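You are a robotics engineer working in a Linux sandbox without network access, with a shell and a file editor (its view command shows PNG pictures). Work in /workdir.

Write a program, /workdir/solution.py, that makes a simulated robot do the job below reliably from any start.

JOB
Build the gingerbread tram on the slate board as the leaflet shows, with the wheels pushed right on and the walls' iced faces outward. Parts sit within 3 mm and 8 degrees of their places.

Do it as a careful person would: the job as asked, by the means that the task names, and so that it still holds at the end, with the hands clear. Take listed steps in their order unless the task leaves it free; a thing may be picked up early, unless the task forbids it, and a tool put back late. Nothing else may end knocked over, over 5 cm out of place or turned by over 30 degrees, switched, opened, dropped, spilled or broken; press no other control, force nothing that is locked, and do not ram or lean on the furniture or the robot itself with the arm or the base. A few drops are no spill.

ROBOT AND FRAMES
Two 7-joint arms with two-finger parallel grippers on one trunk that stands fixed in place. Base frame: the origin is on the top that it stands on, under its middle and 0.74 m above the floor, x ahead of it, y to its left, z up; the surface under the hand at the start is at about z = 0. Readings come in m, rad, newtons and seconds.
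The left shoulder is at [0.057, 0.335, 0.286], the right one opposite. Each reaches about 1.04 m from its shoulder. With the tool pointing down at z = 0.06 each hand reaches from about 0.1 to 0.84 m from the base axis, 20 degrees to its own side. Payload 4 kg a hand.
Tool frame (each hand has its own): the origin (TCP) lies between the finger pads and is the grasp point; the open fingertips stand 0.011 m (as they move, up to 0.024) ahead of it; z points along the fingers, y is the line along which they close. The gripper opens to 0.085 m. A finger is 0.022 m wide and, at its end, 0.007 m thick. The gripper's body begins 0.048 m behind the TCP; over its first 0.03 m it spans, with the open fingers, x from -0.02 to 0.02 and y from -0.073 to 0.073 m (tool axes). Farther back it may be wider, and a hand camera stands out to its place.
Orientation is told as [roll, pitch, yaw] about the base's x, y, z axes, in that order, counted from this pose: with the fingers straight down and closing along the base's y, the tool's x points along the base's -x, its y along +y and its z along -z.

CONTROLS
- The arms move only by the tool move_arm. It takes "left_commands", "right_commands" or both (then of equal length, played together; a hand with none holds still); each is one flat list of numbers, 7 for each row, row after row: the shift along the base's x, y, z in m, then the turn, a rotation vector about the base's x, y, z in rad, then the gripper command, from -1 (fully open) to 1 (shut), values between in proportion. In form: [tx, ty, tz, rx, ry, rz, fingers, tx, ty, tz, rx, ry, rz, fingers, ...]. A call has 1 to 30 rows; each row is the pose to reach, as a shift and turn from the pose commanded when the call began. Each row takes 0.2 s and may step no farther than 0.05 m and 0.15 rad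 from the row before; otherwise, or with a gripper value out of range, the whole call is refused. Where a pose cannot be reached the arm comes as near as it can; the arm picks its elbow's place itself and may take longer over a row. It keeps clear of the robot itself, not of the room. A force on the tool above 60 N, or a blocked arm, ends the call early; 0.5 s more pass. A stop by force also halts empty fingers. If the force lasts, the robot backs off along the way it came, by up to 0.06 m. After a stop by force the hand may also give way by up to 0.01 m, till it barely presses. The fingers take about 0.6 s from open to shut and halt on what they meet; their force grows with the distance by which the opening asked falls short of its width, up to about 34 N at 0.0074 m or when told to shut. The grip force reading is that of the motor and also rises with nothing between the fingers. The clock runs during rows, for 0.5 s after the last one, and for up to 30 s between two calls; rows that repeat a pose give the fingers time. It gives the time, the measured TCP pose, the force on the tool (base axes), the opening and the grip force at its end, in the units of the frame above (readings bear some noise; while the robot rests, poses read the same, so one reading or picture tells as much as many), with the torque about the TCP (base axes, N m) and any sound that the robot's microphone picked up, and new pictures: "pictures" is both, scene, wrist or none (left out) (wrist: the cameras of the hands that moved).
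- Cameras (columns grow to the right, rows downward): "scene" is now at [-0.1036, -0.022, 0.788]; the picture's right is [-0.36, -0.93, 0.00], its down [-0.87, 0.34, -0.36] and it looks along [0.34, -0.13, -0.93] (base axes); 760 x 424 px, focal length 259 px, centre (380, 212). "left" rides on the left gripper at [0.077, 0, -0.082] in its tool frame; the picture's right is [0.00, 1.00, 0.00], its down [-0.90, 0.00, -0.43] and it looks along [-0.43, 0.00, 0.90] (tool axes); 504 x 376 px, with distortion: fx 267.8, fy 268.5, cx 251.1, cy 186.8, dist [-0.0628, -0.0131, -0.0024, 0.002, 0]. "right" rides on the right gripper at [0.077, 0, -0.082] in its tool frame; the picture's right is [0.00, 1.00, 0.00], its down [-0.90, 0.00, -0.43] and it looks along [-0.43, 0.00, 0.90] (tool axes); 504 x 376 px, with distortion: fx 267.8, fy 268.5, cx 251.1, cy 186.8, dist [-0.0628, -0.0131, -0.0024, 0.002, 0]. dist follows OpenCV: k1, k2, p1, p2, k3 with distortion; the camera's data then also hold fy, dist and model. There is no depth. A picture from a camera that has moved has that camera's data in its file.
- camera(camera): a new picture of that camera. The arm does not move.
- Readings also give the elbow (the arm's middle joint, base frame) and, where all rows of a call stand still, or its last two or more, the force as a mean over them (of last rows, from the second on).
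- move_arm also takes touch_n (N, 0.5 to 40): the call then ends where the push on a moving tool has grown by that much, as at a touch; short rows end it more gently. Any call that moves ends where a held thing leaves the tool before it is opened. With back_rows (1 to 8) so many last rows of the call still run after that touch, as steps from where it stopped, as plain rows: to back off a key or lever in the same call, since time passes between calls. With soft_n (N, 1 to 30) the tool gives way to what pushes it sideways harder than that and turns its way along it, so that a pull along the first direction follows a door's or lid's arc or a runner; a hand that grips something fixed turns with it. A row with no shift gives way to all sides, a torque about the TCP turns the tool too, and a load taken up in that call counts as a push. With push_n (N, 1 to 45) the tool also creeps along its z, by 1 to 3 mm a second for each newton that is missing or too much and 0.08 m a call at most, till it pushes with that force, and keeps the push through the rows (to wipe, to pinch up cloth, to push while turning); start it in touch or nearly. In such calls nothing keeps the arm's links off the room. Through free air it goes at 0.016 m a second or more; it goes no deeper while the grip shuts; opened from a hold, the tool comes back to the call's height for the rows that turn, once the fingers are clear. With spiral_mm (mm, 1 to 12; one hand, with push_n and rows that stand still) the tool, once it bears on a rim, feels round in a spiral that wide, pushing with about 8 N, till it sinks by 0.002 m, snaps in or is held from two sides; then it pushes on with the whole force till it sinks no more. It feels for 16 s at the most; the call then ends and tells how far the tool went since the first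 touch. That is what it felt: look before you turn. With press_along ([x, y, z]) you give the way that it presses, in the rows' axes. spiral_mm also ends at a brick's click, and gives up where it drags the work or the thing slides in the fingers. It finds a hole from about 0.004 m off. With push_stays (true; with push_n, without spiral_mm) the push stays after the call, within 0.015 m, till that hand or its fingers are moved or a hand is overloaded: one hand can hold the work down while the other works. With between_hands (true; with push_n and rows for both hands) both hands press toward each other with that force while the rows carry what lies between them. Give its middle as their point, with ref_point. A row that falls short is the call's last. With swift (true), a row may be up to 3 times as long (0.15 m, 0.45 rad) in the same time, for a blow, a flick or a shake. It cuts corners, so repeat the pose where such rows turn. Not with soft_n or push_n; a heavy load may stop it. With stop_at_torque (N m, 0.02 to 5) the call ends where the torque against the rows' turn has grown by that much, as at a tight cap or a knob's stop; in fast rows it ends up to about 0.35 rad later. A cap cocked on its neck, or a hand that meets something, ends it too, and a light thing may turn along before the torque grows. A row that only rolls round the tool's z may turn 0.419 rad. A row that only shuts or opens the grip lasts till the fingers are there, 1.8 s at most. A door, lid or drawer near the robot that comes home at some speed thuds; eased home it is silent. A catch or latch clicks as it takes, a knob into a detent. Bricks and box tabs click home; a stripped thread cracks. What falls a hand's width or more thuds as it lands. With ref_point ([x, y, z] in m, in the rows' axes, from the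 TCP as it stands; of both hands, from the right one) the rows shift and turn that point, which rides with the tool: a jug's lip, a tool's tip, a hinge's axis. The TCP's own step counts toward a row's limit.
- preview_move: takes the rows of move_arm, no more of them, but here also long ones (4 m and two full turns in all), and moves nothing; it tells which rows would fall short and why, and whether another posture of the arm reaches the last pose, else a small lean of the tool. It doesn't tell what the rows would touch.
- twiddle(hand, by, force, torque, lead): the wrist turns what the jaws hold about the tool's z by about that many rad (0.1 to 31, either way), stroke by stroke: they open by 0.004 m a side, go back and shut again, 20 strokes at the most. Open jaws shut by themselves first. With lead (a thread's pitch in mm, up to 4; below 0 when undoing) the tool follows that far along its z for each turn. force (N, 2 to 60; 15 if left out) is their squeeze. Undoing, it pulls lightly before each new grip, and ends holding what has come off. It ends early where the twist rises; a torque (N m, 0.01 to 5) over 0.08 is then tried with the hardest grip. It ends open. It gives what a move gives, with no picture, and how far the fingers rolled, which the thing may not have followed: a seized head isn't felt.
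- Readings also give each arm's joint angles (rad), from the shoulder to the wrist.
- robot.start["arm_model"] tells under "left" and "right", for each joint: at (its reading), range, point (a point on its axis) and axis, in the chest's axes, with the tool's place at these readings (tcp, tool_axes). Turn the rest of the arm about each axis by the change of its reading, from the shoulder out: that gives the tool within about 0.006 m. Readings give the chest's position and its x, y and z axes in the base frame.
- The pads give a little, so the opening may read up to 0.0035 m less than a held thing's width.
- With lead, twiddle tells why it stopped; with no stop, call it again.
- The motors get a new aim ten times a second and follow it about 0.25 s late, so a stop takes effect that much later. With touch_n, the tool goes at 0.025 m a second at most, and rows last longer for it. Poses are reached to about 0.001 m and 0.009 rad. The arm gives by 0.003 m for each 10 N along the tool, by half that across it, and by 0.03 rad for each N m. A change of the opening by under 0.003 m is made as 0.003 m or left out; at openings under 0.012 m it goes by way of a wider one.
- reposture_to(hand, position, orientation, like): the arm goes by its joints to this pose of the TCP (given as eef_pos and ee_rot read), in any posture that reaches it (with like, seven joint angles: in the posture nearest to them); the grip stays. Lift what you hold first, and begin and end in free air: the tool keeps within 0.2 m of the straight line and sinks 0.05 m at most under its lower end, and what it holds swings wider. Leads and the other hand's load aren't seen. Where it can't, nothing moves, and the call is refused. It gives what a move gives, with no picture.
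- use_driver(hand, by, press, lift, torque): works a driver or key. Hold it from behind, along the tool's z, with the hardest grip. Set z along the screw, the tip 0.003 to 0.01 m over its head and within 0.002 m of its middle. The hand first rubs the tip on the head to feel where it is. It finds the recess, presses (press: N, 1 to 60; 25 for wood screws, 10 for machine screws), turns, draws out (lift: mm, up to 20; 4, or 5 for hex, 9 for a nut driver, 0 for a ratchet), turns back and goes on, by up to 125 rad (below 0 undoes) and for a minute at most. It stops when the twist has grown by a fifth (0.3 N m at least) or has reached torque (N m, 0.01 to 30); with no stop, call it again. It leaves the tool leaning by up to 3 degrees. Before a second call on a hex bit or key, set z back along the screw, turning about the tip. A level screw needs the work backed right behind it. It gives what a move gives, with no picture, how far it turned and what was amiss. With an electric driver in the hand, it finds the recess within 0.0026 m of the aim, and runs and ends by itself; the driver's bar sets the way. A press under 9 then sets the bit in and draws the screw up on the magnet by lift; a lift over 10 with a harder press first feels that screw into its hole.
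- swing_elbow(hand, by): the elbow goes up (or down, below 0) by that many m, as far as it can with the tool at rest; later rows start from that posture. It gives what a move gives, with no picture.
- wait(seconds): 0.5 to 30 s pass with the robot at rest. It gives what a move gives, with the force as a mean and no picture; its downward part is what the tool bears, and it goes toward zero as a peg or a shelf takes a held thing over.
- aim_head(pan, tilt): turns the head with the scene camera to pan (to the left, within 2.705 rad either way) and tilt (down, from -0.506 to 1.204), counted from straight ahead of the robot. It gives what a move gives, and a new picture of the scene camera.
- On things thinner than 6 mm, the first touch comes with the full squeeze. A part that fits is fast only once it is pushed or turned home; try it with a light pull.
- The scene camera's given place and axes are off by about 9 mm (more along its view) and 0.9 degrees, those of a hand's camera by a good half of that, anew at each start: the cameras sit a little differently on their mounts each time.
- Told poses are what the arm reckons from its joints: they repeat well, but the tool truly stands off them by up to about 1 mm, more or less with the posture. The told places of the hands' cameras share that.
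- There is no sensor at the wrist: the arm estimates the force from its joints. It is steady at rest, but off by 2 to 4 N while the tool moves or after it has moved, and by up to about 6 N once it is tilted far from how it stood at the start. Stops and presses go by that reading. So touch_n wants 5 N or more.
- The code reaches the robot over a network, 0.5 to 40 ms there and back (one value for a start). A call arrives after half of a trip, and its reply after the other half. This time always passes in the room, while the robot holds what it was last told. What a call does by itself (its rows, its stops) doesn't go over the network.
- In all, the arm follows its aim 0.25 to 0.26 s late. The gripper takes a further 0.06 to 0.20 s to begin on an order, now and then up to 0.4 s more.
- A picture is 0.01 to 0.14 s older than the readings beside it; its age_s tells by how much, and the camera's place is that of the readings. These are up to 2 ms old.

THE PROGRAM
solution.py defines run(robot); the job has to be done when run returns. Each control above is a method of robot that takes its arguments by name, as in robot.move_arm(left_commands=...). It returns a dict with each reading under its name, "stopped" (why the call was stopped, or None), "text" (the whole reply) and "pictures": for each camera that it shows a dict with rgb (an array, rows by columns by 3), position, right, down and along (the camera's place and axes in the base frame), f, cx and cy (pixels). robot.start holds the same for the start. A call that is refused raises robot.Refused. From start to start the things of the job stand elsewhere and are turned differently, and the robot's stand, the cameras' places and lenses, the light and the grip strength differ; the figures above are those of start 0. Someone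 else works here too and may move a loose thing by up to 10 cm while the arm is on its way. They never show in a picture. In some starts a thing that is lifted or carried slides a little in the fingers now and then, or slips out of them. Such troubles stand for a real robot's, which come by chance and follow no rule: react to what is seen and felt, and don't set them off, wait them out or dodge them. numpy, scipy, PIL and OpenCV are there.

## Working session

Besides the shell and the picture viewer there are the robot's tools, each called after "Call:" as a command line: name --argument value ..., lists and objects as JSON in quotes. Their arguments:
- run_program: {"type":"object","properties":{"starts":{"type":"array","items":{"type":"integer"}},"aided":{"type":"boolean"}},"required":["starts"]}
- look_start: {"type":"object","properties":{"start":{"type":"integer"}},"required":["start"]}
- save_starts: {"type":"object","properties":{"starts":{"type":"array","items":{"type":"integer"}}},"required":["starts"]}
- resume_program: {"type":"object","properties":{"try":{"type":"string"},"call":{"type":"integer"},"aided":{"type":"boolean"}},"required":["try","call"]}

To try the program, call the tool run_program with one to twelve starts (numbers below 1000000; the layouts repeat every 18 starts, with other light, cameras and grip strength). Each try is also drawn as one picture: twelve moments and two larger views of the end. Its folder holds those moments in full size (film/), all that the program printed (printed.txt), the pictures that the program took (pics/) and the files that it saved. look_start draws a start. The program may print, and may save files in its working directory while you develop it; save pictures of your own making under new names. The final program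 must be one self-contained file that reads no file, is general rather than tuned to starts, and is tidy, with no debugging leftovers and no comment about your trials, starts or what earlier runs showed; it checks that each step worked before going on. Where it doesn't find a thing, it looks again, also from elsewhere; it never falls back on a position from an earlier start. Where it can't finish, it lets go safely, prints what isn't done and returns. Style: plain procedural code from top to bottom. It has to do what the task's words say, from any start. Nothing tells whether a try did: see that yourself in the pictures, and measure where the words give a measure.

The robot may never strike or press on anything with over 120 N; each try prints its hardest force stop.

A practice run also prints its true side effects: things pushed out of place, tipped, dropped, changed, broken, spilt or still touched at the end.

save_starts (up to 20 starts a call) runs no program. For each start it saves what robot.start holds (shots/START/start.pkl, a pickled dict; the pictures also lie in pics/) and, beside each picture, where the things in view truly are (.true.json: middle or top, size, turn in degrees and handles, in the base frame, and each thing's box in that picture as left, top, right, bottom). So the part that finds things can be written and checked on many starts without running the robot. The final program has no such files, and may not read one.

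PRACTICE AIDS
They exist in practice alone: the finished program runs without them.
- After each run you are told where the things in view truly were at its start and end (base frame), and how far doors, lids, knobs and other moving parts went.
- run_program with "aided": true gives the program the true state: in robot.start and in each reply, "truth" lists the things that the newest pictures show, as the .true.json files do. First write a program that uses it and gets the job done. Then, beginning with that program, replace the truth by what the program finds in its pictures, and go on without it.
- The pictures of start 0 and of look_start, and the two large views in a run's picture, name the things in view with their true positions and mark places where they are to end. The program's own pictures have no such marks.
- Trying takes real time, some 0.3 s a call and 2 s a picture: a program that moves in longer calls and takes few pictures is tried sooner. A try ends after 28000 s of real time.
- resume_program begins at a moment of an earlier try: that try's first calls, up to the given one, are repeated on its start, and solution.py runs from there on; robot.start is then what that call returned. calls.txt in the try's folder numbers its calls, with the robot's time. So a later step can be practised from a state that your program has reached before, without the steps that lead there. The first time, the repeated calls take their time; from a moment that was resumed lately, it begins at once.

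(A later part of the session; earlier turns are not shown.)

Call:
run_program --starts '[111,112,113,114,115,116,117,118,119,120,121,122]'

```text
start 111: the program ran to its end; ended at 1110 s after 519 calls; force stops 0; side effects: none; picture: runs/046_start111/film.png
truly, at the start (base frame, m): slate board middle [0.273, -0.032, 0.03], turned -113.0 degrees; chocolate wheel middle [0.235, 0.229, 0.02], turned -96.0 degrees; chocolate wheel middle [0.285, 0.223, 0.02], turned -96.0 degrees; chocolate wheel middle [0.228, 0.159, 0.02], turned -96.0 degrees; chocolate wheel middle [0.278, 0.154, 0.02], turned -96.0 degrees; gingerbread floor middle [0.447, -0.064, 0.012], turned -100.0 degrees; gingerbread end wall middle [0.414, 0.345, 0.053], turned -110.0 degrees; gingerbread end wall middle [0.372, 0.232, 0.053], turned -110.0 degrees; gingerbread side wall middle [0.379, -0.328, 0.036], turned -94.0 degrees; gingerbread side wall middle [0.431, -0.331, 0.036], turned -94.0 degrees; gingerbread roof middle [0.222, -0.314, 0.01], turned -176.0 degrees; marzipan sign middle [0.133, 0.125, 0.009], turned -136.0 degrees; marzipan sign middle [0.069, -0.121, 0.009], turned -48.0 degrees; chocolate pantograph middle [0.151, 0.237, 0.033], turned -89.0 degrees; leaflet middle [0.629, -0.08, 0.133], turned -84.0 degrees; biscuit holder middle [0.405, -0.329, 0.01], turned -94.0 degrees
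truly, at the end (base frame, m): slate board middle [0.273, -0.032, 0.03], turned -113.0 degrees; chocolate wheel middle [0.267, 0.005, 0.03], turned -113.0 degrees; chocolate wheel middle [0.242, -0.054, 0.03], turned 67.0 degrees; gingerbread floor middle [0.273, -0.032, 0.058], turned -113.0 degrees; gingerbread end wall middle [0.3, 0.032, 0.087], turned 157.0 degrees; gingerbread end wall middle [0.246, -0.097, 0.087], turned -23.0 degrees; gingerbread side wall middle [0.252, -0.023, 0.086], turned -113.0 degrees; gingerbread side wall middle [0.294, -0.041, 0.086], turned 68.0 degrees; gingerbread roof middle [0.274, -0.032, 0.126], turned 67.0 degrees; marzipan sign middle [0.3, 0.033, 0.131], turned 157.0 degrees; marzipan sign middle [0.246, -0.096, 0.131], turned 157.0 degrees; chocolate pantograph middle [0.273, -0.031, 0.149], turned 67.0 degrees
The tram is built.

start 112: the program ran to its end; ended at 1691 s after 948 calls; force stops 0; side effects: none; picture: runs/046_start112/film.png
truly, at the start (base frame, m): slate board middle [0.379, 0.029, 0.03], turned -86.0 degrees; chocolate wheel middle [0.281, 0.298, 0.02], turned -113.0 degrees; chocolate wheel middle [0.327, 0.279, 0.02], turned -113.0 degrees; chocolate wheel middle [0.254, 0.233, 0.02], turned -113.0 degrees; chocolate wheel middle [0.3, 0.214, 0.02], turned -113.0 degrees; gingerbread floor middle [0.177, -0.216, 0.012], turned 11.0 degrees; gingerbread end wall middle [0.43, 0.378, 0.053], turned -104.0 degrees; gingerbread end wall middle [0.401, 0.262, 0.053], turned -104.0 degrees; gingerbread side wall middle [0.418, -0.246, 0.036], turned -87.0 degrees; gingerbread side wall middle [0.47, -0.243, 0.036], turned -87.0 degrees; gingerbread roof middle [0.345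, -0.241, 0.01], turned -95.0 degrees; marzipan sign middle [0.199, 0.158, 0.009], turned 90.0 degrees; marzipan sign middle [0.214, 0.101, 0.009], turned -117.0 degrees; chocolate pantograph middle [0.214, 0.406, 0.033], turned -108.0 degrees; biscuit holder middle [0.415, 0.32, 0.011], turned -104.0 degrees; biscuit holder middle [0.291, 0.256, 0.006], turned -113.0 degrees
truly, at the end (base frame, m): slate board middle [0.379, 0.029, 0.03], turned -86.0 degrees; chocolate wheel middle [0.396, 0.063, 0.03], turned -86.0 degrees; chocolate wheel middle [0.401, -0.001, 0.03], turned 94.0 degrees; gingerbread floor middle [0.379, 0.03, 0.058], turned -87.0 degrees; gingerbread end wall middle [0.383, -0.04, 0.087], turned 3.0 degrees; gingerbread end wall middle [0.374, 0.1, 0.087], turned -177.0 degrees; gingerbread side wall middle [0.355, 0.029, 0.086], turned -87.0 degrees; gingerbread side wall middle [0.402, 0.032, 0.086], turned 93.0 degrees; gingerbread roof middle [0.378, 0.031, 0.126], turned -87.0 degrees; marzipan sign middle [0.409, -0.194, 0.028], turned 118.0 degrees; marzipan sign middle [0.374, 0.1, 0.131], turned 4.0 degrees; chocolate pantograph middle [0.214, 0.406, 0.033], turned -108.0 degrees; biscuit holder middle [0.214, 0.406, 0.01], turned -108.0 degrees
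Trouble with the end wall 1: the end wall 1 has its iced face the other way
Trouble with the end wall 2: the end wall 2 has its iced face the other way
Trouble with the side wall 2: stopped (right hand): the held thing left the tool; the commanded pose is now the measured one
Trouble with the sign 2: the sign 2 and its place are not both to be seen
Trouble with the sign 2: the sign 2 does not go in
Trouble with the sign 2: the right arm cannot get there
Trouble with the sign 2: the sign 2 does not go in
Trouble with the sign 2: the right arm cannot get there
Trouble with the sign 2: the sign 2 does not go in
Trouble with the sign 2: the right arm cannot get there
Trouble with the sign 2: the sign 2 does not go in
Trouble with the sign 2: the right arm cannot get there
Trouble with the sign 2: the sign 2 does not go in
Trouble with the sign 2: the right arm cannot get there
Trouble with the sign 2: the sign 2 does not go in
Stopping: the right arm cannot get there
Not done: sign 2, pantograph

start 113: the program ran to its end; ended at 1127 s after 535 calls; force stops 0; side effects: none; picture: runs/046_start113/film.png
truly, at the start (base frame, m): slate board middle [0.352, -0.162, 0.03], turned 9.0 degrees; chocolate wheel middle [0.211, 0.14, 0.02], turned -90.0 degrees; chocolate wheel middle [0.261, 0.141, 0.02], turned -90.0 degrees; chocolate wheel middle [0.211, 0.07, 0.02], turned -90.0 degrees; chocolate wheel middle [0.261, 0.071, 0.02], turned -90.0 degrees; gingerbread floor middle [0.091, -0.177, 0.012], turned -100.0 degrees; gingerbread end wall middle [0.406, 0.187, 0.053], turned -93.0 degrees; gingerbread end wall middle [0.4, 0.067, 0.053], turned -93.0 degrees; gingerbread side wall middle [0.506, -0.384, 0.036], turned -90.0 degrees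; gingerbread side wall middle [0.558, -0.383, 0.036], turned -90.0 degrees; gingerbread roof middle [0.334, -0.403, 0.01], turned -107.0 degrees; marzipan sign middle [0.2, 0.256, 0.009], turned -141.0 degrees; marzipan sign middle [0.479, 0.024, 0.009], turned 79.0 degrees; chocolate pantograph middle [0.323, 0.124, 0.033], turned -97.0 degrees; biscuit holder middle [0.403, 0.127, 0.011], turned -93.0 degrees; leaflet middle [0.666, -0.022, 0.133], turned -87.0 degrees
truly, at the end (base frame, m): slate board middle [0.352, -0.162, 0.03], turned 9.0 degrees; chocolate wheel middle [0.387, -0.176, 0.03], turned -171.0 degrees; chocolate wheel middle [0.323, -0.186, 0.03], turned -171.0 degrees; gingerbread floor middle [0.352, -0.162, 0.058], turned -171.0 degrees; gingerbread end wall middle [0.421, -0.151, 0.087], turned 99.0 degrees; gingerbread end wall middle [0.283, -0.173, 0.087], turned -81.0 degrees; gingerbread side wall middle [0.348, -0.139, 0.086], turned -171.0 degrees; gingerbread side wall middle [0.355, -0.184, 0.086], turned 9.0 degrees; gingerbread roof middle [0.352, -0.162, 0.126], turned 9.0 degrees; marzipan sign middle [0.421, -0.151, 0.131], turned -81.0 degrees; marzipan sign middle [0.283, -0.173, 0.131], turned -81.0 degrees; chocolate pantograph middle [0.352, -0.162, 0.149], turned 9.0 degrees
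Trouble with the end wall 1: stopped (left hand): the held thing left the tool; the commanded pose is now the measured one
The tram is built.

start 114: the program ran to its end; ended at 2022 s after 939 calls; force stops 1, the hardest at 62 N; side effects: none; picture: runs/046_start114/film.png
truly, at the start (base frame, m): slate board middle [0.29, -0.032, 0.03], turned -92.0 degrees; chocolate wheel middle [0.145, 0.211, 0.02], turned -80.0 degrees; chocolate wheel middle [0.194, 0.219, 0.02], turned -80.0 degrees; chocolate wheel middle [0.157, 0.142, 0.02], turned -80.0 degrees; chocolate wheel middle [0.206, 0.15, 0.02], turned -80.0 degrees; gingerbread floor middle [0.107, -0.106, 0.012], turned 8.0 degrees; gingerbread end wall middle [0.291, 0.352, 0.053], turned -86.0 degrees; gingerbread end wall middle [0.3, 0.232, 0.053], turned -86.0 degrees; gingerbread side wall middle [0.391, -0.275, 0.036], turned -84.0 degrees; gingerbread side wall middle [0.443, -0.27, 0.036], turned -84.0 degrees; gingerbread roof middle [0.269, -0.285, 0.01], turned -97.0 degrees; marzipan sign middle [0.04, 0.142, 0.009], turned -149.0 degrees; marzipan sign middle [0.319, 0.142, 0.009], turned 72.0 degrees; chocolate pantograph middle [0.162, 0.317, 0.033], turned -66.0 degrees; leaflet middle [0.49, 0.087, 0.133], turned -94.0 degrees; biscuit holder middle [0.295, 0.292, 0.011], turned -86.0 degrees
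truly, at the end (base frame, m): slate board middle [0.289, -0.032, 0.03], turned -92.0 degrees; gingerbread floor middle [0.289, -0.032, 0.058], turned 88.0 degrees; gingerbread end wall middle [0.292, 0.038, 0.087], turned 178.0 degrees; gingerbread end wall middle [0.287, -0.102, 0.087], turned -2.0 degrees; gingerbread side wall middle [0.267, -0.031, 0.086], turned -92.0 degrees; gingerbread side wall middle [0.314, -0.033, 0.086], turned 88.0 degrees; gingerbread roof middle [0.29, -0.032, 0.126], turned 88.0 degrees; marzipan sign middle [0.292, 0.038, 0.131], turned -2.0 degrees; marzipan sign middle [0.288, -0.103, 0.131], turned 178.0 degrees; chocolate pantograph middle [0.162, 0.318, 0.033], turned -67.0 degrees
The sign 1 has come off.
Trouble with the pantograph: the right arm cannot get there
Trouble with the pantograph: the right arm cannot get there
Trouble with the pantograph: the pantograph is not as expected
No picture from there: no hand gets there
No picture from there: stopped in row 4 (right hand): the force on the tool passed its limit at 62 N (the readings are from after the stop); the commanded pose is now the measured one
Trouble with the pantograph: the pantograph is nowhere to be seen
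No picture from there: no hand gets there
Trouble with the pantograph: the pantograph is nowhere to be seen
Stopping: the pantograph could not be set in
Not done: pantograph

start 115: the program ran to its end; ended at 1234 s after 542 calls; force stops 0; side effects: none; picture: runs/046_start115/film.png
truly, at the start (base frame, m): slate board middle [0.283, 0.033, 0.03], turned 1.0 degrees; chocolate wheel middle [0.187, 0.314, 0.02], turned -70.0 degrees; chocolate wheel middle [0.234, 0.331, 0.02], turned -70.0 degrees; chocolate wheel middle [0.211, 0.248, 0.02], turned -70.0 degrees; chocolate wheel middle [0.258, 0.265, 0.02], turned -70.0 degrees; gingerbread floor middle [0.057, -0.154, 0.012], turned 84.0 degrees; gingerbread end wall middle [0.365, 0.354, 0.053], turned -102.0 degrees; gingerbread end wall middle [0.34, 0.236, 0.053], turned -102.0 degrees; gingerbread side wall middle [0.305, -0.157, 0.036], turned -92.0 degrees; gingerbread side wall middle [0.357, -0.159, 0.036], turned -92.0 degrees; gingerbread roof middle [0.254, -0.364, 0.01], turned -24.0 degrees; marzipan sign middle [0.202, 0.152, 0.009], turned -143.0 degrees; marzipan sign middle [0.056, 0.086, 0.009], turned 92.0 degrees; chocolate pantograph middle [0.315, 0.453, 0.033], turned -64.0 degrees; biscuit holder middle [0.331, -0.158, 0.01], turned -92.0 degrees; biscuit holder middle [0.352, 0.295, 0.011], turned -102.0 degrees
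truly, at the end (base frame, m): slate board middle [0.283, 0.033, 0.03], turned 1.0 degrees; chocolate wheel middle [0.316, 0.014, 0.03], turned 1.0 degrees; chocolate wheel middle [0.252, 0.013, 0.03], turned 1.0 degrees; gingerbread floor middle [0.284, 0.033, 0.058], turned -179.0 degrees; gingerbread end wall middle [0.354, 0.034, 0.087], turned 91.0 degrees; gingerbread end wall middle [0.214, 0.032, 0.087], turned -89.0 degrees; gingerbread side wall middle [0.283, 0.056, 0.086], turned -179.0 degrees; gingerbread side wall middle [0.284, 0.01, 0.086], turned 1.0 degrees; gingerbread roof middle [0.284, 0.032, 0.126], turned -179.0 degrees; marzipan sign middle [0.354, 0.034, 0.131], turned 91.0 degrees; marzipan sign middle [0.214, 0.031, 0.131], turned -89.0 degrees; chocolate pantograph middle [0.284, 0.033, 0.149], turned -179.0 degrees; biscuit holder middle [0.315, 0.453, 0.01], turned -65.0 degrees
Trouble with the sign 2: the sign 2 has been moved
Trouble with the sign 2: the sign 2 has been moved
Trouble with the sign 2: the sign 2 was hemmed in
The tram is built.

start 116: the program ran to its end; ended at 1203 s after 530 calls; force stops 0; side effects: none; picture: runs/046_start116/film.png
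truly, at the start (base frame, m): slate board middle [0.397, 0.04, 0.03], turned -113.0 degrees; chocolate wheel middle [0.144, 0.268, 0.02], turned -84.0 degrees; chocolate wheel middle [0.194, 0.273, 0.02], turned -84.0 degrees; chocolate wheel middle [0.152, 0.198, 0.02], turned -84.0 degrees; chocolate wheel middle [0.201, 0.204, 0.02], turned -84.0 degrees; gingerbread floor middle [0.356, -0.278, 0.012], turned 101.0 degrees; gingerbread end wall middle [0.422, 0.403, 0.053], turned -86.0 degrees; gingerbread end wall middle [0.431, 0.283, 0.053], turned -86.0 degrees; gingerbread side wall middle [0.467, -0.27, 0.036], turned -78.0 degrees; gingerbread side wall middle [0.518, -0.259, 0.036], turned -78.0 degrees; gingerbread roof middle [0.14, -0.112, 0.01], turned -70.0 degrees; marzipan sign middle [0.241, 0.093, 0.009], turned -123.0 degrees; marzipan sign middle [0.369, -0.144, 0.009], turned -28.0 degrees; biscuit holder middle [0.427, 0.343, 0.011], turned -86.0 degrees; biscuit holder middle [0.493, -0.264, 0.01], turned -78.0 degrees; leaflet middle [0.675, 0.152, 0.133], turned -89.0 degrees
truly, at the end (base frame, m): slate board middle [0.396, 0.041, 0.03], turned -113.0 degrees; chocolate wheel middle [0.391, 0.078, 0.03], turned 67.0 degrees; chocolate wheel middle [0.366, 0.019, 0.03], turned -113.0 degrees; gingerbread floor middle [0.396, 0.04, 0.058], turned -114.0 degrees; gingerbread end wall middle [0.424, 0.104, 0.087], turned 156.0 degrees; gingerbread end wall middle [0.369, -0.024, 0.087], turned -24.0 degrees; gingerbread side wall middle [0.375, 0.049, 0.086], turned -114.0 degrees; gingerbread side wall middle [0.417, 0.031, 0.086], turned 67.0 degrees; gingerbread roof middle [0.397, 0.04, 0.126], turned 66.0 degrees; marzipan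 sign middle [0.369, -0.024, 0.131], turned 156.0 degrees; marzipan sign middle [0.425, 0.104, 0.131], turned 156.0 degrees; chocolate pantograph middle [0.396, 0.041, 0.149], turned 67.0 degrees; biscuit holder middle [0.179, 0.428, 0.01], turned -98.0 degrees
Trouble with the pantograph: the pantograph holder is not where it was seen
The tram is built.

start 117: the program ran to its end; ended at 1076 s after 495 calls; force stops 0; side effects: none; picture: runs/046_start117/film.png
truly, at the start (base frame, m): slate board middle [0.332, -0.037, 0.03], turned -102.0 degrees; chocolate wheel middle [0.256, 0.208, 0.02], turned -90.0 degrees; chocolate wheel middle [0.306, 0.208, 0.02], turned -90.0 degrees; chocolate wheel middle [0.256, 0.138, 0.02], turned -90.0 degrees; chocolate wheel middle [0.306, 0.138, 0.02], turned -90.0 degrees; gingerbread floor middle [0.089, -0.163, 0.012], turned -10.0 degrees; gingerbread end wall middle [0.434, 0.273, 0.053], turned -67.0 degrees; gingerbread end wall middle [0.481, 0.163, 0.053], turned -67.0 degrees; gingerbread side wall middle [0.482, -0.283, 0.036], turned -106.0 degrees; gingerbread side wall middle [0.532, -0.298, 0.036], turned -106.0 degrees; gingerbread roof middle [0.264, -0.433, 0.01], turned 25.0 degrees; marzipan sign middle [0.454, 0.059, 0.009], turned -164.0 degrees; marzipan sign middle [0.347, -0.207, 0.009], turned -15.0 degrees; chocolate pantograph middle [0.345, 0.303, 0.033], turned -84.0 degrees; biscuit holder middle [0.507, -0.291, 0.01], turned -106.0 degrees; biscuit holder middle [0.458, 0.218, 0.011], turned -67.0 degrees
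truly, at the end (base frame, m): slate board middle [0.332, -0.037, 0.03], turned -102.0 degrees; chocolate wheel middle [0.32, -0.001, 0.03], turned -102.0 degrees; chocolate wheel middle [0.306, -0.064, 0.03], turned 78.0 degrees; gingerbread floor middle [0.332, -0.037, 0.058], turned -102.0 degrees; gingerbread end wall middle [0.346, 0.032, 0.087], turned 169.0 degrees; gingerbread end wall middle [0.318, -0.105, 0.087], turned -11.0 degrees; gingerbread side wall middle [0.309, -0.032, 0.086], turned -102.0 degrees; gingerbread side wall middle [0.354, -0.041, 0.086], turned 78.0 degrees; gingerbread roof middle [0.332, -0.037, 0.126], turned 78.0 degrees; marzipan sign middle [0.346, 0.031, 0.131], turned 169.0 degrees; marzipan sign middle [0.317, -0.105, 0.131], turned -11.0 degrees; chocolate pantograph middle [0.332, -0.037, 0.149], turned 78.0 degrees; toothpick cup middle [0.26, 0.845, 0.031], turned -90.0 degrees
The tram is built.

start 118: the program ran to its end; ended at 1377 s after 639 calls; force stops 0; side effects: none; picture: runs/046_start118/film.png
truly, at the start (base frame, m): slate board middle [0.39, -0.17, 0.03], turned -67.0 degrees; chocolate wheel middle [0.151, 0.072, 0.02], turned -89.0 degrees; chocolate wheel middle [0.201, 0.073, 0.02], turned -89.0 degrees; chocolate wheel middle [0.152, 0.002, 0.02], turned -89.0 degrees; chocolate wheel middle [0.202, 0.003, 0.02], turned -89.0 degrees; gingerbread floor middle [0.201, -0.522, 0.012], turned 142.0 degrees; gingerbread end wall middle [0.414, 0.201, 0.053], turned -82.0 degrees; gingerbread end wall middle [0.432, 0.082, 0.053], turned -82.0 degrees; gingerbread side wall middle [0.47, -0.414, 0.036], turned -93.0 degrees; gingerbread side wall middle [0.521,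 -0.417, 0.036], turned -93.0 degrees; gingerbread roof middle [0.321, -0.387, 0.01], turned 178.0 degrees; marzipan sign middle [0.113, -0.26, 0.009], turned -36.0 degrees; marzipan sign middle [0.094, -0.044, 0.009], turned -57.0 degrees; chocolate pantograph middle [0.305, 0.213, 0.033], turned -99.0 degrees; biscuit holder middle [0.423, 0.142, 0.011], turned -82.0 degrees; biscuit holder middle [0.496, -0.416, 0.01], turned -93.0 degrees
truly, at the end (base frame, m): slate board middle [0.389, -0.17, 0.03], turned -67.0 degrees; chocolate wheel middle [0.359, -0.148, 0.03], turned 113.0 degrees; chocolate wheel middle [0.384, -0.207, 0.03], turned 113.0 degrees; gingerbread floor middle [0.389, -0.17, 0.058], turned 113.0 degrees; gingerbread end wall middle [0.362, -0.106, 0.087], turned -157.0 degrees; gingerbread end wall middle [0.416, -0.235, 0.087], turned 23.0 degrees; gingerbread side wall middle [0.368, -0.179, 0.086], turned -67.0 degrees; gingerbread side wall middle [0.41, -0.161, 0.086], turned 113.0 degrees; gingerbread roof middle [0.389, -0.17, 0.126], turned 113.0 degrees; marzipan sign middle [0.363, -0.106, 0.131], turned 23.0 degrees; marzipan sign middle [0.416, -0.235, 0.131], turned 23.0 degrees; chocolate pantograph middle [0.389, -0.171, 0.149], turned 113.0 degrees
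No picture from there: no hand gets there
Trouble with the side wall 2: the side wall 2 does not go in
The tram is built.

start 119: the program ran to its end; ended at 1083 s after 509 calls; force stops 0; side effects: none; picture: runs/046_start119/film.png
truly, at the start (base frame, m): slate board middle [0.341, 0.058, 0.03], turned -164.0 degrees; chocolate wheel middle [0.162, 0.277, 0.02], turned -67.0 degrees; chocolate wheel middle [0.208, 0.296, 0.02], turned -67.0 degrees; chocolate wheel middle [0.189, 0.212, 0.02], turned -67.0 degrees; chocolate wheel middle [0.235, 0.231, 0.02], turned -67.0 degrees; gingerbread floor middle [0.089, -0.165, 0.012], turned 144.0 degrees; gingerbread end wall middle [0.359, 0.331, 0.053], turned -73.0 degrees; gingerbread end wall middle [0.393, 0.216, 0.053], turned -73.0 degrees; gingerbread side wall middle [0.385, -0.187, 0.036], turned -101.0 degrees; gingerbread side wall middle [0.436, -0.197, 0.036], turned -101.0 degrees; gingerbread roof middle [0.271, -0.208, 0.01], turned -80.0 degrees; marzipan sign middle [0.175, 0.105, 0.009], turned 21.0 degrees; marzipan sign middle [0.137, -0.05, 0.009], turned 171.0 degrees; chocolate pantograph middle [0.183, 0.386, 0.033], turned -119.0 degrees; biscuit holder middle [0.376, 0.273, 0.011], turned -73.0 degrees; biscuit holder middle [0.411, -0.192, 0.01], turned -101.0 degrees
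truly, at the end (base frame, m): slate board middle [0.341, 0.057, 0.03], turned -164.0 degrees; chocolate wheel middle [0.377, 0.047, 0.03], turned -164.0 degrees; gingerbread floor middle [0.341, 0.057, 0.058], turned -164.0 degrees; gingerbread end wall middle [0.408, 0.077, 0.087], turned 106.0 degrees; gingerbread end wall middle [0.274, 0.038, 0.087], turned -74.0 degrees; gingerbread side wall middle [0.335, 0.079, 0.086], turned -164.0 degrees; gingerbread side wall middle [0.348, 0.035, 0.086], turned 16.0 degrees; gingerbread roof middle [0.34, 0.057, 0.126], turned 16.0 degrees; marzipan sign middle [0.408, 0.077, 0.131], turned -73.0 degrees; marzipan sign middle [0.273, 0.037, 0.131], turned -74.0 degrees; chocolate pantograph middle [0.34, 0.056, 0.149], turned -164.0 degrees; biscuit holder middle [0.183, 0.386, 0.01], turned -119.0 degrees
Trouble with the floor: the floor has been moved
Trouble with the floor: the floor has been moved
The tram is built.

start 120: the program ran to its end; ended at 1093 s after 521 calls; force stops 0; side effects: none; picture: runs/046_start120/film.png
truly, at the start (base frame, m): slate board middle [0.346, -0.066, 0.03], turned -86.0 degrees; chocolate wheel middle [0.265, 0.214, 0.02], turned -103.0 degrees; chocolate wheel middle [0.313, 0.203, 0.02], turned -103.0 degrees; chocolate wheel middle [0.249, 0.146, 0.02], turned -103.0 degrees; chocolate wheel middle [0.298, 0.134, 0.02], turned -103.0 degrees; gingerbread floor middle [0.16, -0.04, 0.012], turned -76.0 degrees; gingerbread end wall middle [0.416, 0.289, 0.053], turned -54.0 degrees; gingerbread end wall middle [0.488, 0.192, 0.053], turned -54.0 degrees; gingerbread side wall middle [0.478, -0.286, 0.036], turned -76.0 degrees; gingerbread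 side wall middle [0.529, -0.273, 0.036], turned -76.0 degrees; gingerbread roof middle [0.348, -0.329, 0.01], turned -88.0 degrees; marzipan sign middle [0.175, 0.09, 0.009], turned 111.0 degrees; marzipan sign middle [0.479, -0.109, 0.009], turned 136.0 degrees; chocolate pantograph middle [0.313, 0.335, 0.033], turned -120.0 degrees; biscuit holder middle [0.452, 0.241, 0.011], turned -54.0 degrees; biscuit holder middle [0.503, -0.28, 0.01], turned -76.0 degrees
truly, at the end (base frame, m): slate board middle [0.345, -0.067, 0.03], turned -86.0 degrees; chocolate wheel middle [0.323, -0.036, 0.03], turned -86.0 degrees; chocolate wheel middle [0.327, -0.1, 0.03], turned 94.0 degrees; gingerbread floor middle [0.345, -0.067, 0.058], turned 94.0 degrees; gingerbread end wall middle [0.341, 0.003, 0.087], turned -176.0 degrees; gingerbread end wall middle [0.35, -0.137, 0.087], turned 4.0 degrees; gingerbread side wall middle [0.369, -0.066, 0.086], turned 94.0 degrees; gingerbread side wall middle [0.322, -0.069, 0.086], turned -87.0 degrees; gingerbread roof middle [0.346, -0.067, 0.126], turned -86.0 degrees; marzipan sign middle [0.35, -0.137, 0.131], turned -176.0 degrees; marzipan sign middle [0.341, 0.002, 0.131], turned -176.0 degrees; chocolate pantograph middle [0.346, -0.067, 0.149], turned 94.0 degrees; biscuit holder middle [0.313, 0.335, 0.01], turned -120.0 degrees
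Trouble with the side wall 1: the side wall 1 has its iced face the other way
Trouble with the side wall 2: the side wall 2 has its iced face the other way
The tram is built.

start 121: the program ran to its end; ended at 1341 s after 655 calls; force stops 0; side effects: none; picture: runs/046_start121/film.png
truly, at the start (base frame, m): slate board middle [0.306, -0.071, 0.03], turned -82.0 degrees; chocolate wheel middle [0.253, 0.209, 0.02], turned -106.0 degrees; chocolate wheel middle [0.301, 0.195, 0.02], turned -106.0 degrees; chocolate wheel middle [0.234, 0.141, 0.02], turned -106.0 degrees; chocolate wheel middle [0.282, 0.128, 0.02], turned -106.0 degrees; gingerbread floor middle [0.306, -0.326, 0.012], turned 27.0 degrees; gingerbread end wall middle [0.476, 0.248, 0.053], turned -115.0 degrees; gingerbread end wall middle [0.426, 0.139, 0.053], turned -115.0 degrees; gingerbread side wall middle [0.478, -0.34, 0.036], turned -87.0 degrees; gingerbread side wall middle [0.53, -0.337, 0.036], turned -87.0 degrees; gingerbread roof middle [0.491, -0.126, 0.01], turned 90.0 degrees; marzipan sign middle [0.495, -0.002, 0.009], turned -174.0 degrees; chocolate pantograph middle [0.341, 0.296, 0.033], turned -62.0 degrees; biscuit holder middle [0.451, 0.193, 0.011], turned -115.0 degrees; biscuit holder middle [0.341, 0.296, 0.01], turned -62.0 degrees; biscuit holder middle [0.267, 0.168, 0.006], turned -106.0 degrees
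truly, at the end (base frame, m): slate board middle [0.306, -0.071, 0.03], turned -82.0 degrees; gingerbread floor middle [0.306, -0.071, 0.058], turned 98.0 degrees; gingerbread end wall middle [0.296, -0.002, 0.087], turned -172.0 degrees; gingerbread end wall middle [0.316, -0.14, 0.087], turned 8.0 degrees; gingerbread side wall middle [0.283, -0.074, 0.086], turned -82.0 degrees; gingerbread side wall middle [0.329, -0.068, 0.086], turned 98.0 degrees; gingerbread roof middle [0.306, -0.07, 0.126], turned 98.0 degrees; marzipan sign middle [0.316, -0.14, 0.131], turned 8.0 degrees; marzipan sign middle [0.296, -0.002, 0.131], turned -172.0 degrees; chocolate pantograph middle [0.305, -0.07, 0.149], turned -82.0 degrees
Trouble with the roof: the roof has been moved
Trouble with the roof: the roof has been moved
The tram is built.

start 122: the program ran to its end; ended at 2266 s after 1172 calls; force stops 1, the hardest at 60 N; side effects: none; picture: runs/046_start122/film.png
truly, at the start (base frame, m): slate board middle [0.301, 0.105, 0.03], turned -89.0 degrees; chocolate wheel middle [0.276, 0.364, 0.02], turned -99.0 degrees; chocolate wheel middle [0.326, 0.356, 0.02], turned -99.0 degrees; chocolate wheel middle [0.266, 0.294, 0.02], turned -99.0 degrees; chocolate wheel middle [0.315, 0.287, 0.02], turned -99.0 degrees; gingerbread floor middle [0.09, -0.174, 0.012], turned 164.0 degrees; gingerbread end wall middle [0.451, 0.306, 0.053], turned -100.0 degrees; gingerbread end wall middle [0.431, 0.187, 0.053], turned -100.0 degrees; gingerbread side wall middle [0.405, -0.206, 0.036], turned -106.0 degrees; gingerbread side wall middle [0.455, -0.22, 0.036], turned -106.0 degrees; gingerbread roof middle [0.282, -0.127, 0.01], turned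 -100.0 degrees; marzipan sign middle [0.169, 0.095, 0.009], turned 117.0 degrees; marzipan sign middle [0.402, -0.018, 0.009], turned 54.0 degrees; chocolate pantograph middle [0.255, 0.485, 0.033], turned -101.0 degrees; biscuit holder middle [0.441, 0.246, 0.011], turned -100.0 degrees; biscuit holder middle [0.296, 0.325, 0.006], turned -99.0 degrees
truly, at the end (base frame, m): slate board middle [0.301, 0.106, 0.03], turned -89.0 degrees; chocolate wheel middle [0.28, 0.137, 0.03], turned 91.0 degrees; gingerbread floor middle [0.301, 0.106, 0.058], turned 92.0 degrees; gingerbread end wall middle [0.299, 0.176, 0.087], turned -178.0 degrees; gingerbread end wall middle [0.303, 0.036, 0.087], turned 2.0 degrees; gingerbread side wall middle [0.278, 0.105, 0.086], turned -88.0 degrees; gingerbread side wall middle [0.324, 0.106, 0.086], turned 91.0 degrees; gingerbread roof middle [0.277, -0.132, 0.01], turned -98.0 degrees; marzipan sign middle [0.169, 0.095, 0.009], turned 117.0 degrees; marzipan sign middle [0.402, -0.018, 0.009], turned 54.0 degrees; chocolate pantograph middle [0.255, 0.485, 0.033], turned -101.0 degrees; biscuit holder middle [0.255, 0.485, 0.01], turned -101.0 degrees
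Trouble with the floor: the floor has been moved
Trouble with the floor: the floor has been moved
Trouble with the roof: the roof does not go in
Trouble with the roof: the roof does not go in
Trouble with the roof: the roof does not go in
Trouble with the roof: the roof does not go in
Trouble with the roof: the roof has been moved
Trouble with the roof: the roof does not go in
Trouble with the roof: the roof does not go in
Trouble with the roof: the roof has been moved
Trouble with the roof: the roof does not go in
Trouble with the roof: the roof does not go in
Trouble with the roof: the roof has been moved
Trouble with the roof: the roof is not as expected
Stopping: the roof could not be set in
Not done: roof, sign 1, sign 2, pantograph
```

```bash
cd /workdir; awk '/grip sign 2/{f=1} f' runs/046_start112/log.txt | sed -E 's/ +/ /g' | cut -c1-170 | head -70
```

```text
[509 1039/1435] grip sign 2 ('right', 0, 0, 0, 0, 180) 0.265 True [ 0. 0. 24.42]
[514 1050/1441] spot sign 2 [-0.61 -1.73 0.72 -2.24 0.13 3.86] 0.919 79
[516 1052/1442] part sign 2 [-0. 0. 0.05 -2.75 0.47 -0.18] 0.888 206 z 0.575
[519 1056/1444] width 33.700 6.900 [0.5, -1.0, 0.3]
[525 1074/1460] held sign 2 [-1.25 -0.04 -0.25 -1.31 3.57 2.14] 0.826 109 0.826 1
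[525 1074/1463] spot board [ 0.53 -0.32 -2.15 -2.04 -4.09 -5.15] 0.921 558
[527 1077/1473] place [379.23 29.61 0.48] [-0.01 -0.1 0.03 2.28 0.4 -3.44] 0.927 584
[529 1081/1480] SLID sign 2 [-0.09 0.1 -0.26 -0.62 55.62 0.81] 0.822 120 0.794 1
[529 1081/1482] place [379.44 29.47 0.2 ] [ 0.02 -0.13 0.01 2.37 0.94 -3.99] 0.898 717
[533 1089/1488] pushed [ 0.2 -0.14 3.05] [0.3, -0.2, 3.5]
[534 1089/1494] held sign 2 [-1.2 0.18 -0.91 0.08 -0.47 -0.13] 0.113 17 0.113 1
[536 1093/1503] held sign 2 [-0.21 -0.1 -0.16 -0.14 0.17 0.2 ] 0.113 17 0.113 1
[536 1093/1503] TROUBLE sign 2 the sign 2 and its place are not both to be seen
[542 1099/1509] SLID sign 2 [ -9.52 -0.46 1.53 -0.73 487.71 0.88] 1.000 119 0.302 1
[542 1099/1510] spot board [ 0.22 -0.21 -0.7 3.17 0.87 -1.03] 0.928 591
[544 1102/1522] place [379.32 29.26 0.78] [ 0.01 -0.09 0.01 2.53 -0.11 -2.74] 0.959 608
[546 1107/1528] held sign 2 [ 0.24 -0.14 0.48 -0.16 0.48 -0.22] 0.868 138 0.868 1
[546 1107/1529] place [379.83 29.78 0.18] [ 0.06 -0.11 -0. 2.66 -0.52 -3.34] 0.886 935
[550 1115/1537] pushed [-1.06 -0.19 6.61] [-1.0, -0.3, 3.3]
[551 1115/1541] held sign 2 [-0.29 0.21 0.1 0.29 -1.67 -0.43] 0.903 131 0.903 1
[551 1115/1542] place [379.9 29.42 0.09] [ 0.14 -0.08 0.08 2.8 -0.75 -3.18] 0.882 923
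[551 1115/1542] caught sign 2 [6.6 6.6] [0.66 0.66] 0.003
[553 1118/1551] held sign 2 [-0.33 0.03 0.14 -0.75 -2.16 0.51] 0.959 139 0.959 1
[553 1118/1553] place [379.56 30.6 -0.06] [ 0. -0.11 0.01 2.38 -0.23 -3.3 ] 0.877 909
[556 1124/1561] pushed [-0.73 0.08 6.74] [0.6, -1.9, 3.7]
[557 1124/1562] held sign 2 [-0. -0.31 0.05 0.5 0.25 -0.42] 0.910 131 0.910 1
[557 1124/1563] place [379.92 29.55 0.12] [ 0.14 -0.08 0.11 2.1 -0.63 -2.38] 0.869 914
[557 1124/1563] caught sign 2 [6.34 6.34] [0.08 0.08] 0.004
[559 1127/1573] held sign 2 [ 0.14 0.48 0.25 -0.71 -1.62 0.66] 0.852 132 0.852 1
[559 1127/1574] place [379.38 29.92 0.07] [ 0.04 -0.09 0.03 2.12 -0.67 -2.31] 0.882 922
[565 1137/1585] pushed [-0.95 -0.03 6.38] [0.4, -1.4, 2.3]
[566 1137/1587] held sign 2 [-0.17 -0.21 -0.09 0.15 -0.04 -0.17] 0.882 127 0.882 1
[566 1137/1588] place [379.78 29.47 -0.03] [ 0.07 -0.12 0.07 2.8 -1.34 -3.68] 0.897 922
[566 1137/1588] caught sign 2 [6.72 6.72] [1.51 1.51] 0.006
[568 1140/1594] held sign 2 [-0.03 -0.13 -0.01 -0.2 -2.26 -0.07] 0.926 137 0.926 1
[568 1140/1595] place [379.86 29.85 -0.04] [ 0.06 -0.11 0.02 2.4 -0.38 -3.42] 0.878 928
[571 1146/1602] pushed [-0.78 0.06 6.56] [0.7, -0.8, 2.2]
[572 1146/1604] SLID sign 2 [-1.42 0.06 -5.98 -0.05 71.11 0.04] 0.667 86 0.236 1
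[572 1146/1605] place [379.88 29.42 -0.19] [ 0.06 -0.11 0.07 2.46 -1.42 -3.25] 0.897 939
[572 1146/1605] caught sign 2 [11.83 11.83] [2.25 2.25] 0.065
[574 1150/1613] SLID sign 2 [ -2.72 -0.1 2.62 -0.67 208.94 0.57] 0.965 138 0.678 1
[574 1150/1613] place [379.31 29.67 -0.27] [ 0.03 -0.07 0.01 1.71 -0.28 -1.79] 0.885 924
[578 1157/1620] pushed [-0.46 -0.09 10.66] [0.6, -1.3, 4.4]
[579 1157/1622] held sign 2 [-0.14 -0.04 0.44 -0.8 -0.32 0.99] 0.933 112 0.933 1
[579 1157/1622] place [379.52 30.16 -0.72] [ 0.02 -0.07 0. 2.87 -0.33 -1.69] 0.887 998
[579 1157/1622] caught sign 2 [11.01 11.01] [1.49 1.49] 0.011
[581 1160/1628] held sign 2 [-0.08 0.18 0.35 -0.44 0.07 0.47] 1.000 130 1.000 1
[581 1160/1628] place [379.27 30.17 -0.78] [ 0.01 -0.05 0.02 2.67 -0.08 -0.72] 0.902 975
[587 1168/1636] pushed [-0.82 -0.12 10.72] [-0.6, -1.4, 4.2]
[588 1168/1637] held sign 2 [-0.39 0.09 0.24 -0.37 -1.04 0.36] 0.921 116 0.921 1
[588 1168/1638] place [379.2 30.23 -0.88] [-0. -0.07 0.01 2.76 0.35 -1.76] 0.888 997
[588 1168/1638] caught sign 2 [11.01 11.01] [1.19 1.19] 0.011
[590 1171/1645] held sign 2 [-0.14 -0.46 0.18 0.02 0.03 -0.06] 0.992 130 0.992 1
[590 1171/1646] place [379.67 30.52 -0.84] [ 0.02 -0.06 0.01 2.66 -0.22 -1.13] 0.893 970
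[595 1178/1653] pushed [ 0.26 -0.05 11.18] [0.3, -0.4, 3.8]
[596 1178/1655] held sign 2 [-0.42 0.2 -0.02 -0.43 -1.11 0.35] 0.913 116 0.913 1
[596 1178/1657] place [379.33 30.42 -0.56] [-0.02 -0.06 0.02 2.78 0.52 -1.47] 0.884 986
[596 1178/1657] caught sign 2 [11.18 11.18] [1.71 1.71] 0.011
[598 1180/1664] held sign 2 [ 0.13 -0.11 0.28 0.15 1.13 -0.22] 0.985 129 0.985 1
[598 1180/1665] place [379.52 30.3 -0.75] [ 0.03 -0.06 0.02 2.74 -0.27 -1.13] 0.866 985
[600 1185/1670] pushed [-0.04 0.11 10.88] [-0.5, -1.2, 3.3]
[601 1185/1671] held sign 2 [-0.18 0.22 0.01 -0.17 -0.18 0.14] 0.892 116 0.892 1
[601 1185/1672] place [379.23 30.31 -0.73] [ 0.01 -0.08 0.02 2.83 -0.09 -1.64] 0.885 990
[601 1185/1672] caught sign 2 [11.06 11.06] [2.45 2.45] 0.013
[602 1188/1676] TROUBLE sign 2 the sign 2 does not go in
[605 1189/1678] detour
[607 1195/1683] detour by rows
[608 1195/1683] preview right hand would fall short: row 5, 6, 7, 8, 9 (row 5: the arm would meet the robot's body; short by 0.054 m and 0.105 rad; another posture of the
[608 1195/1683] TROUBLE sign 2 the right arm cannot get there
[613 1204/1691] held sign 2 [ 1.75 -0.36 0.25 -0.4 -21.38 0.41] 0.971 134 0.971 1
```

```bash
cd /workdir && ls runs/046_start112 | grep -E "s(49|50|51|52|53|54)" | grep jpg; cat dev/fz.py | head -30; awk '/grip sign 1/{f=1} /grip sign 2/{f=0} f' runs/046_start112/log.txt | sed -E 's/ +/ /g' | cut -c1-170 | head -30
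```

```text
s499_sign_1_place.jpg
s502_sign_1_place.jpg
s509_sign_1_check.jpg
s516_sign_2_pick.jpg
s529_sign_2_place.jpg
s534_sign_2_place.jpg
s536_sign_2_place.jpg
s537_sign_2_trouble.jpg
s546_sign_2_place.jpg
# dev/fz.py out pat:name[:k] ... : zoomed crops around the named part (raw left, overlay right)
exec(open('/workdir/dev/off.py').read())
ims=[]
for a in sys.argv[1:]:
    pat,name,*r=a.split(':'); name=name.replace('_',' '); vs=load(pat)
    P=POSE[name] if CARRIER.get(name) not in HANDS else None
    for v in ([vs[int(k)] for k in r[0]] if r else vs[:2]):
        Q=P if P is not None else v['tools'][CARRIER[name]][0]@POSE[name]
        if len(r)>1: c=np.array(eval(r[1]))*MM; pts=c+np.array(list(itertools.product(BOTH,BOTH,BOTH)))*0.02
        else: pts=corners([(SOLID[name],Q)])
        px=project(v,pts); px=np.array([503,375])-px; c=px.mean(0); h=int(max(np.ptp(px,axis=0).max()*0.8,30)); sc=max(2,int(round(150/h)))
        x0,y0=int(np.clip(c[0]-h,0,max(0,504-2*h))),int(np.clip(c[1]-h,0,max(0,376-2*h)))
        for B in ([],all_but([name])+[(SOLID[name],Q)]):
            ims.append(cv2.resize(np.ascontiguousarray(zoom(v,B,(x0,y0,x0+2*h,y0+2*h),sc)),(300,300),interpolation=cv2.INTER_AREA))
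mont(ims,cols=4)
[479 988/1346] grip sign 1 ('right', 0, 1, 0, 0, 180) 0.229 True [ 0. 0. 23.92]
[484 998/1351] spot sign 1 [ 1.74 0.17 -1.4 3.6 -0.65 0.96] 0.895 85
[486 1000/1352] part sign 1 [ 0. -0.11 0.1 -3.76 -0.6 0.9 ] 0.919 216 z -0.081
[489 1004/1354] width 33.700 7.300 [1.3, 0.2, 0.0]
[495 1017/1364] held sign 1 [ 0.79 0.16 0.15 -0.41 1.61 0.52] 0.929 130 0.929 1
[495 1017/1369] spot board [-0.31 0.43 0.67 4.3 7.28 3.58] 0.890 569
[497 1020/1384] place [379.2 29.26 1.29] [ 0.02 0.15 -0.01 -0.08 -0.22 -4.22] 0.955 622
[499 1023/1394] held sign 1 [ 0.16 -0.3 -0.47 0.43 3.64 -0.61] 0.705 98 0.705 1
[499 1023/1396] place [379.32 29.31 1.11] [-0.03 0.17 0.01 -0.55 0.22 -4.97] 0.910 752
[501 1029/1401] pushed [0.34 0.02 1.5 ] [2.2, -0.4, 0.6]
[502 1029/1406] SLID sign 1 [ 0.93 0.21 -1.73 0.16 19.23 -0.45] 0.653 96 0.626 1
[502 1029/1408] place [379.44 29.13 1.05] [-0. 0.14 0.03 -0.17 0.35 -3.97] 0.886 823
[502 1029/1408] caught sign 1 [3.28 3.28] [1.85 1.85] 0.017
[503 1033/1413] pushed [1.6 0.12 1.05] [1.5, -0.9, 4.9]
[509 1039/1427] place [379.38 29.33 1.39] [ 0.13 0.13 0.06 0.12 -0.77 -2.97] 0.949 451
[509 1039/1428] shows sign 1 0.884
[509 1039/1428] CHECK sign 1 [ 0.45 0.15 0.43 -4.84 3.13 5.64] 0.878 144 True
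```

```bash
cd /workdir && python dev/fz.py 046_start112/s529_sign_2_place:sign_2:0 046_start112/s534_sign_2_place:sign_2:0 046_start112/s536_sign_2_place:sign_2:0 046_start112/s546_sign_2_place:sign_2:0 046_start112/s551_sign_2_place:sign_2:0 046_start112/s579_sign_2_place:sign_2:0
```

```text
(no output)
```

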